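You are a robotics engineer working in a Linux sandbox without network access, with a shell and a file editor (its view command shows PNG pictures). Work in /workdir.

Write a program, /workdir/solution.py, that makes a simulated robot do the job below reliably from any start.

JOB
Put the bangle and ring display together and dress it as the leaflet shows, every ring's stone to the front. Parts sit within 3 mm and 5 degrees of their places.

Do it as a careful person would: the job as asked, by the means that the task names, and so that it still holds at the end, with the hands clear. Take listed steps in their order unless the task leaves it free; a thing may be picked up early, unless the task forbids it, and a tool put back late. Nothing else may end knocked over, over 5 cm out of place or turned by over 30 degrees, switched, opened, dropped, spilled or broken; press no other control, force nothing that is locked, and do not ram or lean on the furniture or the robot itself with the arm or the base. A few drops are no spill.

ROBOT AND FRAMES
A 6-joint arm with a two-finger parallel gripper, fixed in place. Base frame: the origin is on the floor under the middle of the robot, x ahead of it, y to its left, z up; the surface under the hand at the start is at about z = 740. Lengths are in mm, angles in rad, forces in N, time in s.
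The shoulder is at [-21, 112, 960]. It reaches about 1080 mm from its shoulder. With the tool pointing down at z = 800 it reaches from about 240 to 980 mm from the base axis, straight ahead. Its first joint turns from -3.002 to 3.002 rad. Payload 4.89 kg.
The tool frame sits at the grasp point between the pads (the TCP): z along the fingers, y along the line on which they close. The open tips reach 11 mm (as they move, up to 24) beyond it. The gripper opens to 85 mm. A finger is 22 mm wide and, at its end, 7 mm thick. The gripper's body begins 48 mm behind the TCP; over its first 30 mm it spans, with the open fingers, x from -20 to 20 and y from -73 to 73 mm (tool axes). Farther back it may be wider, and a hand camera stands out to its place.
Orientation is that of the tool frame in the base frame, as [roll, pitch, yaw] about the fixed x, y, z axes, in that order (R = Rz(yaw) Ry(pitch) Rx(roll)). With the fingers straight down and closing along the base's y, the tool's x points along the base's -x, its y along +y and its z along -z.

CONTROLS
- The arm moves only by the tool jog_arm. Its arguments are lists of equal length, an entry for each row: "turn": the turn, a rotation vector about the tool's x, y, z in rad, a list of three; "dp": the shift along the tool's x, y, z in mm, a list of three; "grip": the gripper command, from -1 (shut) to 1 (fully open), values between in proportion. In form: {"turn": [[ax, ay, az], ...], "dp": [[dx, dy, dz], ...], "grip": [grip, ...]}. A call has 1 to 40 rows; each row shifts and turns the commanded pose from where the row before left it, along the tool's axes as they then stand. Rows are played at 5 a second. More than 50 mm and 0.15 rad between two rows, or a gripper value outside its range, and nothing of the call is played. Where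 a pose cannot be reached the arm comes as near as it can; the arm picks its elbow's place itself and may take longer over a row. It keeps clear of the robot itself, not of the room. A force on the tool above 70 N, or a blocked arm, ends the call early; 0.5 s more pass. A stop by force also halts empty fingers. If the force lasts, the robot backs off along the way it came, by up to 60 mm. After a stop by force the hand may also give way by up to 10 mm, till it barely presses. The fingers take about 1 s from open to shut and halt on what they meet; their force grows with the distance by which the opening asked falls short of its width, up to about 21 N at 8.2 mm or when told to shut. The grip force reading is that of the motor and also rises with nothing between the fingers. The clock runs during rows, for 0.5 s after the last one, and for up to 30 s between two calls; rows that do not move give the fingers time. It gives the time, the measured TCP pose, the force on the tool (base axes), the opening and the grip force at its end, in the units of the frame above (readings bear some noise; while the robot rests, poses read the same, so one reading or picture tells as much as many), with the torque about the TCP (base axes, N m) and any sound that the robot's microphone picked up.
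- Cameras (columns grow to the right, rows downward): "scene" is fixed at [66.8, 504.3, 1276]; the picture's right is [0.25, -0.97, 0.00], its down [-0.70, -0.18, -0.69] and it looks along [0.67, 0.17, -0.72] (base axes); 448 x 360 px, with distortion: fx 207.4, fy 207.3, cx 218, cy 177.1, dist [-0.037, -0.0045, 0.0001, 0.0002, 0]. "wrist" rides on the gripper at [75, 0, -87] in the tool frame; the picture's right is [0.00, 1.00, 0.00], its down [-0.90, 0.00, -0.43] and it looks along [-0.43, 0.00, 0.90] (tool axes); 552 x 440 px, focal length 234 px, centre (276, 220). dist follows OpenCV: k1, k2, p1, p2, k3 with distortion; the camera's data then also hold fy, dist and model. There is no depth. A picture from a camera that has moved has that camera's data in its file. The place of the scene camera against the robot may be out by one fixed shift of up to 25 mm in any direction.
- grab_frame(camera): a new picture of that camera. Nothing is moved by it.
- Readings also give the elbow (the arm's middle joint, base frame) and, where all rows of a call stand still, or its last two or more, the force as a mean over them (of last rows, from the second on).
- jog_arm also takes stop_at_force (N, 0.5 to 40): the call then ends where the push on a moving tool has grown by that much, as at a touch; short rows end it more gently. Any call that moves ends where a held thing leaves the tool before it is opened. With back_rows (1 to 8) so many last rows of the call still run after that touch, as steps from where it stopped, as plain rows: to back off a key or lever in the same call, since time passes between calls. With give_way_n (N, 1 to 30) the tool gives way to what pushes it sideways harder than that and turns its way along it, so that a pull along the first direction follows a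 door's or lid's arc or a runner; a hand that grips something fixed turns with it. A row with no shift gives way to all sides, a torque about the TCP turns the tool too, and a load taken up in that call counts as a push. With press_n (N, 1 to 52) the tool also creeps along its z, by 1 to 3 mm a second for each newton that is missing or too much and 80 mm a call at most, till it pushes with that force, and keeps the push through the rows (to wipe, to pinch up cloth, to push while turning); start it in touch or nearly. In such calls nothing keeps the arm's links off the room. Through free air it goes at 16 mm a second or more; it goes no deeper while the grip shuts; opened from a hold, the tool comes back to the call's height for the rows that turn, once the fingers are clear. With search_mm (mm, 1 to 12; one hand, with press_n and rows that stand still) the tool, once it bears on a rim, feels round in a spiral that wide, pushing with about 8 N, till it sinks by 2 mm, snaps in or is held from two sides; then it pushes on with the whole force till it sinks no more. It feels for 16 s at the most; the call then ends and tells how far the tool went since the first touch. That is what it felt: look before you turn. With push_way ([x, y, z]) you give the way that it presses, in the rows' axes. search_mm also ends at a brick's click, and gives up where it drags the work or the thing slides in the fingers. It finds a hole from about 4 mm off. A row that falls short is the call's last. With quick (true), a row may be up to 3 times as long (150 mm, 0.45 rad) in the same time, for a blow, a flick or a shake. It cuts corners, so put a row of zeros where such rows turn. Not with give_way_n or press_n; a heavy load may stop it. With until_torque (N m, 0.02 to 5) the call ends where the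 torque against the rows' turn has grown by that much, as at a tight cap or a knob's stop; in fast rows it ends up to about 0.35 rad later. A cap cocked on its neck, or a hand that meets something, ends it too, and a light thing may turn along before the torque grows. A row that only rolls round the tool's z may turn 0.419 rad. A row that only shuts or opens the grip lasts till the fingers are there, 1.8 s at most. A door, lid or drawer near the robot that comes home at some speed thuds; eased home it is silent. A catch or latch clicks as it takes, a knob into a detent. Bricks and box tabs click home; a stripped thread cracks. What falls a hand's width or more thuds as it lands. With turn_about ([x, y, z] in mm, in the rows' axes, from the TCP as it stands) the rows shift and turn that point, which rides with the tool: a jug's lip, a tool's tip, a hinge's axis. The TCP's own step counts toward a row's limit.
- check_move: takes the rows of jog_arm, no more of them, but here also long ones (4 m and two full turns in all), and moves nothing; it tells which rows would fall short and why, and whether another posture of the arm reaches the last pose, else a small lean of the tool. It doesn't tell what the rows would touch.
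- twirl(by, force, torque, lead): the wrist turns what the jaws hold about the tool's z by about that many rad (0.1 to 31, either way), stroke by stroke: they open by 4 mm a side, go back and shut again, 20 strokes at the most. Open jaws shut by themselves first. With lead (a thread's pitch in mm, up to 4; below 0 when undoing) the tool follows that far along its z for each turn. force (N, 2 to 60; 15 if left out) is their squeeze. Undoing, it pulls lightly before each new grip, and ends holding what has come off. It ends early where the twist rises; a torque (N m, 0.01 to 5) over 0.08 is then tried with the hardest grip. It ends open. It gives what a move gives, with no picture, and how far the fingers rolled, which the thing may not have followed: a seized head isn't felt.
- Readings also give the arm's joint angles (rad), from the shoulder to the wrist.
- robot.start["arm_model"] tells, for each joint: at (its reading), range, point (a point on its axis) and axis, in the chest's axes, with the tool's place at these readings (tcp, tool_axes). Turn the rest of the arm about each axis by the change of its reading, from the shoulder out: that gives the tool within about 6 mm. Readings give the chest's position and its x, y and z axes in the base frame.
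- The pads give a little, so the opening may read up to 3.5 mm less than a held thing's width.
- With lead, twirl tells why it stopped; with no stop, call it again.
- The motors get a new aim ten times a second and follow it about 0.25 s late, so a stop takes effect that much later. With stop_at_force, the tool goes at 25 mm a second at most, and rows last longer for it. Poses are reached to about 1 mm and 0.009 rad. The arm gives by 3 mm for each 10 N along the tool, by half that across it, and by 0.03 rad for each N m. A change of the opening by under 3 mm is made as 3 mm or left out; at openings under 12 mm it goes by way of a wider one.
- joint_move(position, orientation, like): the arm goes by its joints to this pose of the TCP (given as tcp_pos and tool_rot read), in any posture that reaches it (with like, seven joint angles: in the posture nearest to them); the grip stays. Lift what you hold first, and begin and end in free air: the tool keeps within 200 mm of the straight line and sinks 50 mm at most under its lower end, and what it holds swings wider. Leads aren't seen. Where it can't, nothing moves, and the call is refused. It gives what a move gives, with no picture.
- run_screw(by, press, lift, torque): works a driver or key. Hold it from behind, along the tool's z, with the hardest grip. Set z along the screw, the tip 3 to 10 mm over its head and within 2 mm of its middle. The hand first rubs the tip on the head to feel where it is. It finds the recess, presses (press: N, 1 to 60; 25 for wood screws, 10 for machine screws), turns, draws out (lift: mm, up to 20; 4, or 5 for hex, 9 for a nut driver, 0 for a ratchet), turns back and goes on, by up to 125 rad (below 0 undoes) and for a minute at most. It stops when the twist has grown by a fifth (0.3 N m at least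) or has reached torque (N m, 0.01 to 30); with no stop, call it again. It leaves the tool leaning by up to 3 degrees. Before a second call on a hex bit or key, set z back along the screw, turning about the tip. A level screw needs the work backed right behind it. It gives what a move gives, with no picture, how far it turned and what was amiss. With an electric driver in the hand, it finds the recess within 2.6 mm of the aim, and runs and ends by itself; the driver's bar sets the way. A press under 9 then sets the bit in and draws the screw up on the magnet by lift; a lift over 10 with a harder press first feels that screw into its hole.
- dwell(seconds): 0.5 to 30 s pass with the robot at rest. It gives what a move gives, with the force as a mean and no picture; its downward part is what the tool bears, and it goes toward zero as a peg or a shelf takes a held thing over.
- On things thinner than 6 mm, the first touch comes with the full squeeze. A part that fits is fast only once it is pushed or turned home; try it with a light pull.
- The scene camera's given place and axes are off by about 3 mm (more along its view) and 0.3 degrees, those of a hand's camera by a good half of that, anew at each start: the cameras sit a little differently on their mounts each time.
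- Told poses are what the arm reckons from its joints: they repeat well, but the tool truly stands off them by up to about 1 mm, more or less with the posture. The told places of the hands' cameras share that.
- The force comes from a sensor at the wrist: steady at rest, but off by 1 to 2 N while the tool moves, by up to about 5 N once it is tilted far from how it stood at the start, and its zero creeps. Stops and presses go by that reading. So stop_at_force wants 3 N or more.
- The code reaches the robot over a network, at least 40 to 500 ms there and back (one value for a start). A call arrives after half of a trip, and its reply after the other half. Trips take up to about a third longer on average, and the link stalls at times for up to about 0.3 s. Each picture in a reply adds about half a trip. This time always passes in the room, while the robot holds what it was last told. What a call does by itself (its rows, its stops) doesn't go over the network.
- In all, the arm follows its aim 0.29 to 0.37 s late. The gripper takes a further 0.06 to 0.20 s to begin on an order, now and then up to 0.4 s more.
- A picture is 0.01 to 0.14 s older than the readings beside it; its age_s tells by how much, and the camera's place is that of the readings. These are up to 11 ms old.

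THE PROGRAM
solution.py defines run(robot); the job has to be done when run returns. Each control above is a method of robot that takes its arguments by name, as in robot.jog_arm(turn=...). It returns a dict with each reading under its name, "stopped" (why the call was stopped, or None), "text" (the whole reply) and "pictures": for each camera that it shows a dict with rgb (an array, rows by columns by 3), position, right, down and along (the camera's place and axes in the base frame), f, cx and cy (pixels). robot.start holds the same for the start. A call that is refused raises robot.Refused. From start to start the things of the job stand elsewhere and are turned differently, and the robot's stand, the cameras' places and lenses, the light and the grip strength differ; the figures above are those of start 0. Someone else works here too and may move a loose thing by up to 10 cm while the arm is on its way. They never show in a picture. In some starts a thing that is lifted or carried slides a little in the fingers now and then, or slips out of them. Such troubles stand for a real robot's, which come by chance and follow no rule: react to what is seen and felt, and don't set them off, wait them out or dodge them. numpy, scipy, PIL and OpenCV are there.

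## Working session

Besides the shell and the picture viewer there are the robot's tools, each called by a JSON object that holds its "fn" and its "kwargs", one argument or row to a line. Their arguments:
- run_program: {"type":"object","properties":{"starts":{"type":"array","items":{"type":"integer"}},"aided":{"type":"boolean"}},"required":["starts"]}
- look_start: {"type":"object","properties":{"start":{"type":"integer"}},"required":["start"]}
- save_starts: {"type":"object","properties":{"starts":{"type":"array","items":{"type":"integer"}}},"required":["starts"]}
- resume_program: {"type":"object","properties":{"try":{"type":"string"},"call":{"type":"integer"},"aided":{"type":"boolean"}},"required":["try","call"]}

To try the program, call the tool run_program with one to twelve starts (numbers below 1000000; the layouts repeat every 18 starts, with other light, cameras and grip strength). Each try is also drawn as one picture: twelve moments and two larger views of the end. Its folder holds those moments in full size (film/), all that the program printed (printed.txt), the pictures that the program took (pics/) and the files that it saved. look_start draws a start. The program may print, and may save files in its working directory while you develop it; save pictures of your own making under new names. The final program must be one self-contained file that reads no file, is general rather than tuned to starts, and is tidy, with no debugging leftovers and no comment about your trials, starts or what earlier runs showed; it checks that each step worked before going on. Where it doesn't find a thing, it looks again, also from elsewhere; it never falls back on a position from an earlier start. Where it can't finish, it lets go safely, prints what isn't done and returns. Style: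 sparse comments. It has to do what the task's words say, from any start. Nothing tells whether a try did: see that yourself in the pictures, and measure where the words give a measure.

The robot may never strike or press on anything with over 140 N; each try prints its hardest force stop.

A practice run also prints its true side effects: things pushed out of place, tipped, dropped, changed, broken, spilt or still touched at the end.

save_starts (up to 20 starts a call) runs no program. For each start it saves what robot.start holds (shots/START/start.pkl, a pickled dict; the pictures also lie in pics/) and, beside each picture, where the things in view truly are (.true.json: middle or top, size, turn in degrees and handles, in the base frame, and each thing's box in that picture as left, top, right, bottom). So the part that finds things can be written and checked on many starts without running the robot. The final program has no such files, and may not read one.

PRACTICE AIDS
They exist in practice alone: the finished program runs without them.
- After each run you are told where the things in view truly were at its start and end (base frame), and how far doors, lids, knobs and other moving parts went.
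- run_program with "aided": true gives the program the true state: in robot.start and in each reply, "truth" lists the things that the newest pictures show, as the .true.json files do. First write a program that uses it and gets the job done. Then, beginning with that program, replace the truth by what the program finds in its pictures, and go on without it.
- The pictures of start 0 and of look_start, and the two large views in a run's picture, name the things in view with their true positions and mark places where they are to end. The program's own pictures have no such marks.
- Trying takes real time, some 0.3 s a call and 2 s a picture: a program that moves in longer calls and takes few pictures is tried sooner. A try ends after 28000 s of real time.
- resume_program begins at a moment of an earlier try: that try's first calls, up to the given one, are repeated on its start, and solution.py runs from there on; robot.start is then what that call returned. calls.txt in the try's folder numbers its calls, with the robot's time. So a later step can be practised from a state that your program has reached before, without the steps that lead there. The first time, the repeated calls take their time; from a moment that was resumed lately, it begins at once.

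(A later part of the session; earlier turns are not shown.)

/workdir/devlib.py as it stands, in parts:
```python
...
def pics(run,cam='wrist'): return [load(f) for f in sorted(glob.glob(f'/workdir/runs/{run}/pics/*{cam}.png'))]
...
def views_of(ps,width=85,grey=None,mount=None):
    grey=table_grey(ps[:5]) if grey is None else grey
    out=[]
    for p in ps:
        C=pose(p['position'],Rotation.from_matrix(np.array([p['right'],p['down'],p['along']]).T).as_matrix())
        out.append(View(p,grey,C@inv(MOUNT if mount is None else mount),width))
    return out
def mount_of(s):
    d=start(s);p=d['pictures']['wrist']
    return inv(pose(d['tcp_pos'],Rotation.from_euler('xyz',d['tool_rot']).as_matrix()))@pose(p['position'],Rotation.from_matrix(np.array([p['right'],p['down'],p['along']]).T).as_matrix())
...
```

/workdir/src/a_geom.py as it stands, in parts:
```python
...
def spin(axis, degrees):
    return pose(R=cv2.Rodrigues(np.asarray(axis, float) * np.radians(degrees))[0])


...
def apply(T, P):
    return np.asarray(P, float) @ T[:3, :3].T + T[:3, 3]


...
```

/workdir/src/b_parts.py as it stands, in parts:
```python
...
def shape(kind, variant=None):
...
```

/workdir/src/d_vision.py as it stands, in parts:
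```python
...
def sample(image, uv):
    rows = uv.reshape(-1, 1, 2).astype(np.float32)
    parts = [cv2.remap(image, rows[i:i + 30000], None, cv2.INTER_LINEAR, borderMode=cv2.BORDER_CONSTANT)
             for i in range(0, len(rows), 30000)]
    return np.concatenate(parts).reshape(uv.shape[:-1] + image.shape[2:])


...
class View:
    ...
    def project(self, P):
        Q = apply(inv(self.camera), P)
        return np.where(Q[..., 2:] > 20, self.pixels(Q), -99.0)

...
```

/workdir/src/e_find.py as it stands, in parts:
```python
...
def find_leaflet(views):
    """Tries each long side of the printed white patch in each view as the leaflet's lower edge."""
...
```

View /workdir/runs/011_start2/film.png

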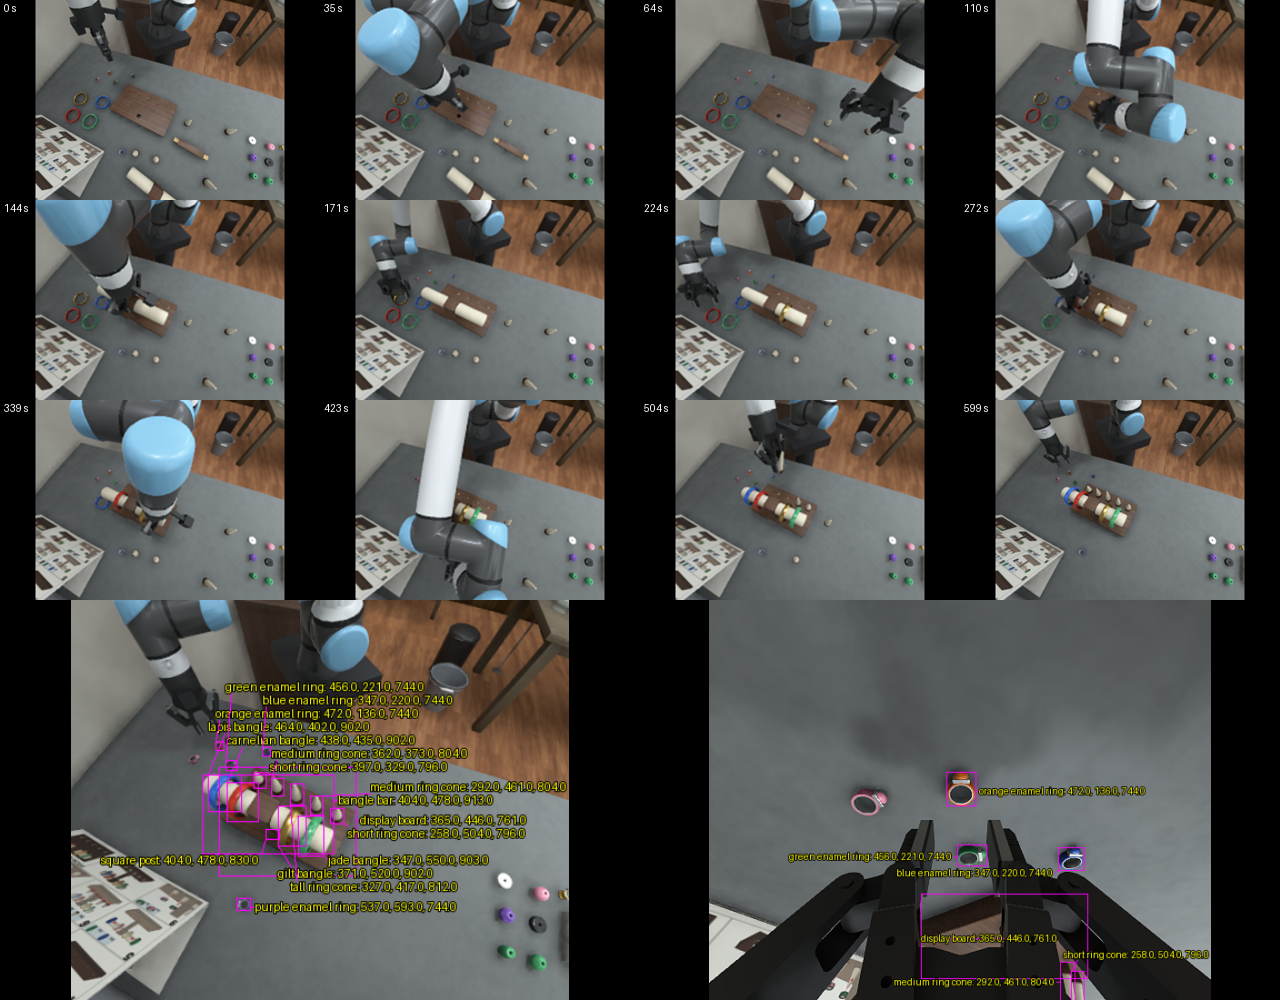

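```bash
cd /workdir && cat t_ring.py; ls runs/004_start0/pics | head -40; python -c "
from devlib import *
p=pics('011_start2')[-1]
im=p['rgb'][:,:,::-1]
cv2.imwrite('v/m.png',cv2.resize(im[170:310,140:420],None,fx=5,fy=5,interpolation=cv2.INTER_CUBIC))
"
```

```text
from devlib import *
np.set_printoptions(suppress=True,linewidth=200,precision=2)
tiles=[]
for run in ('011_start2','011_start1'):
    V,ps=replay(run)
    for p in ps:
        if p.kind!='ring': continue
        for v in nearest_views(V,p.T[:3,3],2):
            d=np.linalg.norm(v.camera[:3,3]-p.T[:3,3])
            T=refine(p.shape,p.T,[v],radii=(4,3,2,2))
            sh=support(p.shape,T,[v]); print(p,int(d),np.round(sh,2),(T-p.T)[:2,3],round(heading((inv(p.T)@T)[:3,0]),1))
            r=int(5200/d); k=max(2,110//r)
            a=crop(v,T[:3,3],r,k,[(p.shape,T)]); 
            rgb=v.rgb; v.rgb=np.dstack([v.colour(p.variant+' glossy')*255,v.colour(p.variant)*255,v.colour(p.variant)*255]); b=crop(v,T[:3,3],r,k); v.rgb=rgb
            tiles+=[a,b]
sheet(tiles,8,190)
000_scene.json
000_scene.png
000_wrist.json
000_wrist.png
003_wrist.json
003_wrist.png
006_wrist.json
006_wrist.png
008_wrist.json
008_wrist.png
010_wrist.json
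010_wrist.png
012_wrist.json
012_wrist.png
015_wrist.json
015_wrist.png
017_wrist.json
017_wrist.png
019_wrist.json
019_wrist.png
022_wrist.json
022_wrist.png
024_wrist.json
024_wrist.png
026_wrist.json
026_wrist.png
028_wrist.json
028_wrist.png
036_wrist.json
036_wrist.png
041_wrist.json
041_wrist.png
045_wrist.json
045_wrist.png
050_wrist.json
050_wrist.png
055_wrist.json
055_wrist.png
060_wrist.json
060_wrist.png
```

View /workdir/v/m.png

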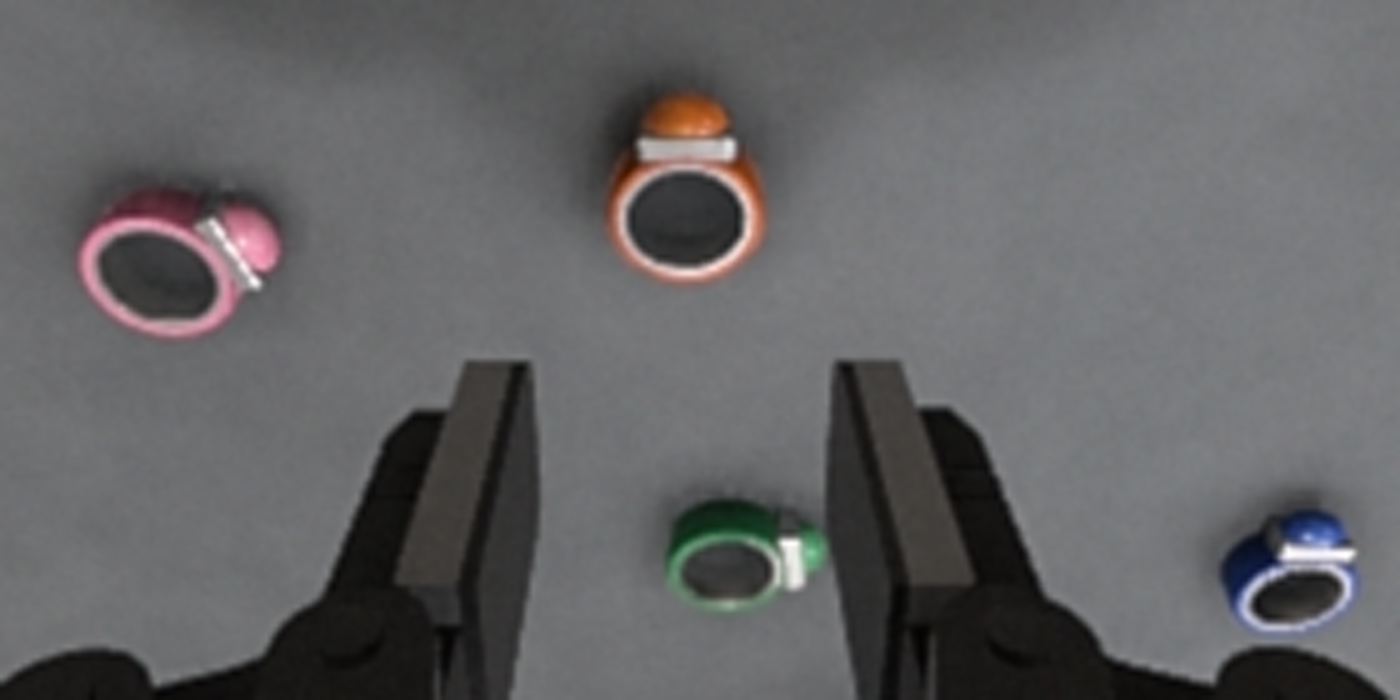

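```bash
cd /workdir && sed -n '165,400p' runs/011_start2/log.txt | grep -E "^pick|board|push|since|stopped in|TRUE|hold" | cut -c1-150 | sed 's/stopped in row.*measured one//' ; cat t_leaf.py | head -20; ls v | head -50
```

```text
 hold short cone w 31.2 0.61 [ 0.69 90.  ] [-0.02 -0.   -1.1 ] [0.01 2.33 0.  ]
 hold short cone w 31.2 0.74 [ 0.8 90. ] [-0.21  0.28 -1.16] [-0.01  0.5  -0.01]  [next pic 241]
 hold short cone w 31.2 0.39 [ 0.42 90.  ] [ 0.13 -0.32 -0.56] [-0.02  1.73 -0.01]
 board 0.92 [-1.45  0.01  0.  ] [ 0.  0. -0.]
  push 6 True [-0.46 -0.78 11.02] [-1.6  0.9  1.2]
the tool went since the first touch: [-1.0, 0.6, -11.9]
 [-1.36 -0.48 -0.58] [-0.1 -0.6  2. ]
  push 15 True [-0.1   0.   -0.58] [0.1 0.  2.2]  [next pic 246]
 hold short cone w 31.2 0.53 [ 0.56 91.  ] [-0.02 -0.59 -0.47] [-0.01  1.78 -0.01]  [next pic 249]
 TRUE short cone [-111.59  -48.45   56.  ] 67.80138863728962 0 home [-112.  -48.   30.]
pick medium cone fit 22.9 tilt 20 20  [next pic 252]
 hold medium cone w 30.8 0.82 [ 0.77 92.  ] [-0.43 -0.67 -0.44] [-0.21  0.33 -0.08]
 hold medium cone w 30.8 0.85 [ 0.77 92.  ] [-0.72 -0.66 -0.19] [-0.32  0.29 -0.12]  [next pic 262]
 hold medium cone w 30.8 0.51 [ 0.37 93.  ] [-1.1  -0.58 -0.75] [-0.2   0.27 -0.07]
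 board 0.85 [-0.93 -0.33  0.  ] [0. 0. 0.]
  push 6 True [-0.08  0.65 12.  ] [ 0.  -0.7  1.5]
the tool went since the first touch: [-0.7, -0.9, -11.6]
 [-0.78 -0.45  0.4 ] [-0.2 -0.8  3.3]
  push 15 True [0.  0.  0.5] [-0.2 -0.8  3.4]  [next pic 267]
 hold medium cone w 30.8 0.62 [ 0.47 92.  ] [-1.29 -0.63 -0.06] [-0.26  0.04 -0.1 ]  [next pic 270]
 TRUE medium cone [-55.99 -48.94  64.  ] 39.80138863728961 0 home [-56. -48.  30.]
pick tall cone fit 23.1 tilt 28 28  [next pic 273]
 hold tall cone w 30.0 0.83 [ 0.74 82.  ] [ 0.36 -0.81 -0.97] [-0.15  0.18 -0.08]
 hold tall cone w 30.0 0.82 [ 0.82 85.  ] [ 0.42 -0.37 -0.8 ] [-0.09  0.17 -0.05]  [next pic 284]
 hold tall cone w 30.0 0.51 [ 0.55 83.  ] [ 1.51 -0.1  -0.74] [-0.14 -0.13 -0.07]
 board 0.9 [-0.15 -1.32  0.  ] [ 0.    0.   -0.07]
  push 6 True [ 0.1  -1.08 12.32] [-1.2 -1.2  1.3]
the tool went since the first touch: [0.1, -1.4, -12.1]
 [ 0.1  -2.38 -0.08] [-0.6  0.2  2.1]
  push 15 True [ 0.    0.1  -0.18] [-0.3  0.4  3.7]  [next pic 289]
 hold tall cone w 30.0 0.55 [ 0.58 82.  ] [ 1.39 -0.17 -0.54] [ 0.02 -0.09  0.01]  [next pic 292]
 TRUE tall cone [ -0.55 -48.02  72.  ] 23.801388637289612 0 home [  0. -48.  30.]
pick medium cone fit 23.8 tilt 28 28  [next pic 295]
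 hold medium cone w 30.8 0.82 [ 0.94 87.  ] [ 0.39 -0.36 -0.44] [-0.05  0.49 -0.03]
 hold medium cone w 30.8 0.81 [ 0.91 88.  ] [ 0.34 -0.27 -0.67] [-0.03  0.52 -0.01]  [next pic 305]
 hold medium cone w 30.8 0.47 [ 0.58 86.  ] [-0.16 -0.4   0.22] [-0.31 -0.2  -0.16]
 board 0.84 [-0.43 -0.77  0.  ] [ 0.    0.   -0.08]
  push 6 True [ 0.07 -0.17 11.22] [0. 0. 1.]
the tool went since the first touch: [0.5, -1.1, -11.5]
 [ 0.97 -1.37 -0.28] [-0.3  0.5  2.2]
  push 15 True [ 0.   -0.1  -0.28] [-0.3  0.   2.6]  [next pic 310]
 hold medium cone w 30.8 0.53 [ 0.6 87. ] [ 0.15 -0.43  0.09] [-0.25 -0.59 -0.13]  [next pic 313]
 TRUE medium cone [ 55.67 -47.73  64.  ] 211.80138863728962 0 home [ 56. -48.  30.]
pick short cone fit 23.8 tilt 28 28  [next pic 316]
 hold short cone w 30.0 0.77 [ 0.8 84. ] [-0.82  0.34 -0.71] [-0.02  1.5  -0.01]
 hold short cone w 30.0 0.84 [ 0.87 84.  ] [-0.64  0.41 -0.74] [-0.01  1.07 -0.  ]  [next pic 326]
 hold short cone w 30.0 0.45 [ 0.5 88. ] [-0.71  0.02 -0.18] [0.01 1.5  0.01]
 board 0.83 [ 0.17 -1.03  0.  ] [ 0.    0.   -0.07]
  push 6 True [ 0.84 -0.36  0.02] [-1.5  1.1  2. ]
  push 15 True [ 0.84 -0.36  0.02] [-0.9  0.5  3. ]  [next pic 330]
 hold short cone w 30.0 0.39 [ 0.47 84.  ] [-0.83 -0.2  -0.45] [0.02 1.8  0.01]  [next pic 333]
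 TRUE short cone [111.89 -47.43  56.  ] 169.80138863728962 0 home [112. -48.  30.]
pick orange ring fit 20.6 tilt 10 10  [next pic 336]
from devlib import *
import json
d=json.load(open('shots/0/pics/000_scene.true.json')); print(d.keys()); print(d['things'][1]); print([k for k in start(0)])
a.png
a2.png
b.png
m.png
m_scene0.png
m_scene1.png
m_scene2.png
m_wrist0.png
m_wrist1.png
m_wrist2.png
```

```bash
cd /workdir && python -c "
from devlib import *
ps=pics('004_start0')
best=None
V=views_of(ps,85,None,mount_of(0))
L=find_leaflet(views_of(pics('007_start0')[:5],85,None,mount_of(0)))
F=L@spin(X,-29.6)
a,b=np.meshgrid(np.arange(-211,211,1/3.2),np.arange(303,0,-1/3.2))
P=apply(F,np.stack([a,0*a,b],-1))
sc=[(np.linalg.norm(v.camera[:3,3]-P[480,670]),i,(sample(v.open,v.project(P[::40,::40]))>0).mean()) for i,v in enumerate(V)]
print([(int(d),i,round(m,2)) for d,i,m in sorted(sc)[:8]])
out=np.zeros(P.shape,np.float32);W=np.zeros(P.shape[:2],np.float32)
for d,i,m in sorted(sc)[:8]:
    v=V[i];uv=v.project(P);w=(sample(v.open,uv)>.99)/np.linalg.norm(P-v.camera[:3,3],axis=2)
    im=cv2.remap(v.rgb,uv[...,0].astype('f'),uv[...,1].astype('f'),cv2.INTER_CUBIC);k=w>W;out[k]=im[k];W[k]=w[k]
cv2.imwrite('v/m.png',out[:,:,::-1].clip(0,255).astype(np.uint8))
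"
```

```text
[(130, 7, np.float64(0.36)), (131, 6, np.float64(0.38)), (133, 10, np.float64(0.31)), (135, 11, np.float64(0.31)), (173, 3, np.float64(0.36)), (191, 8, np.float64(0.28)), (194, 9, np.float64(0.22)), (195, 5, np.float64(0.28))]
```

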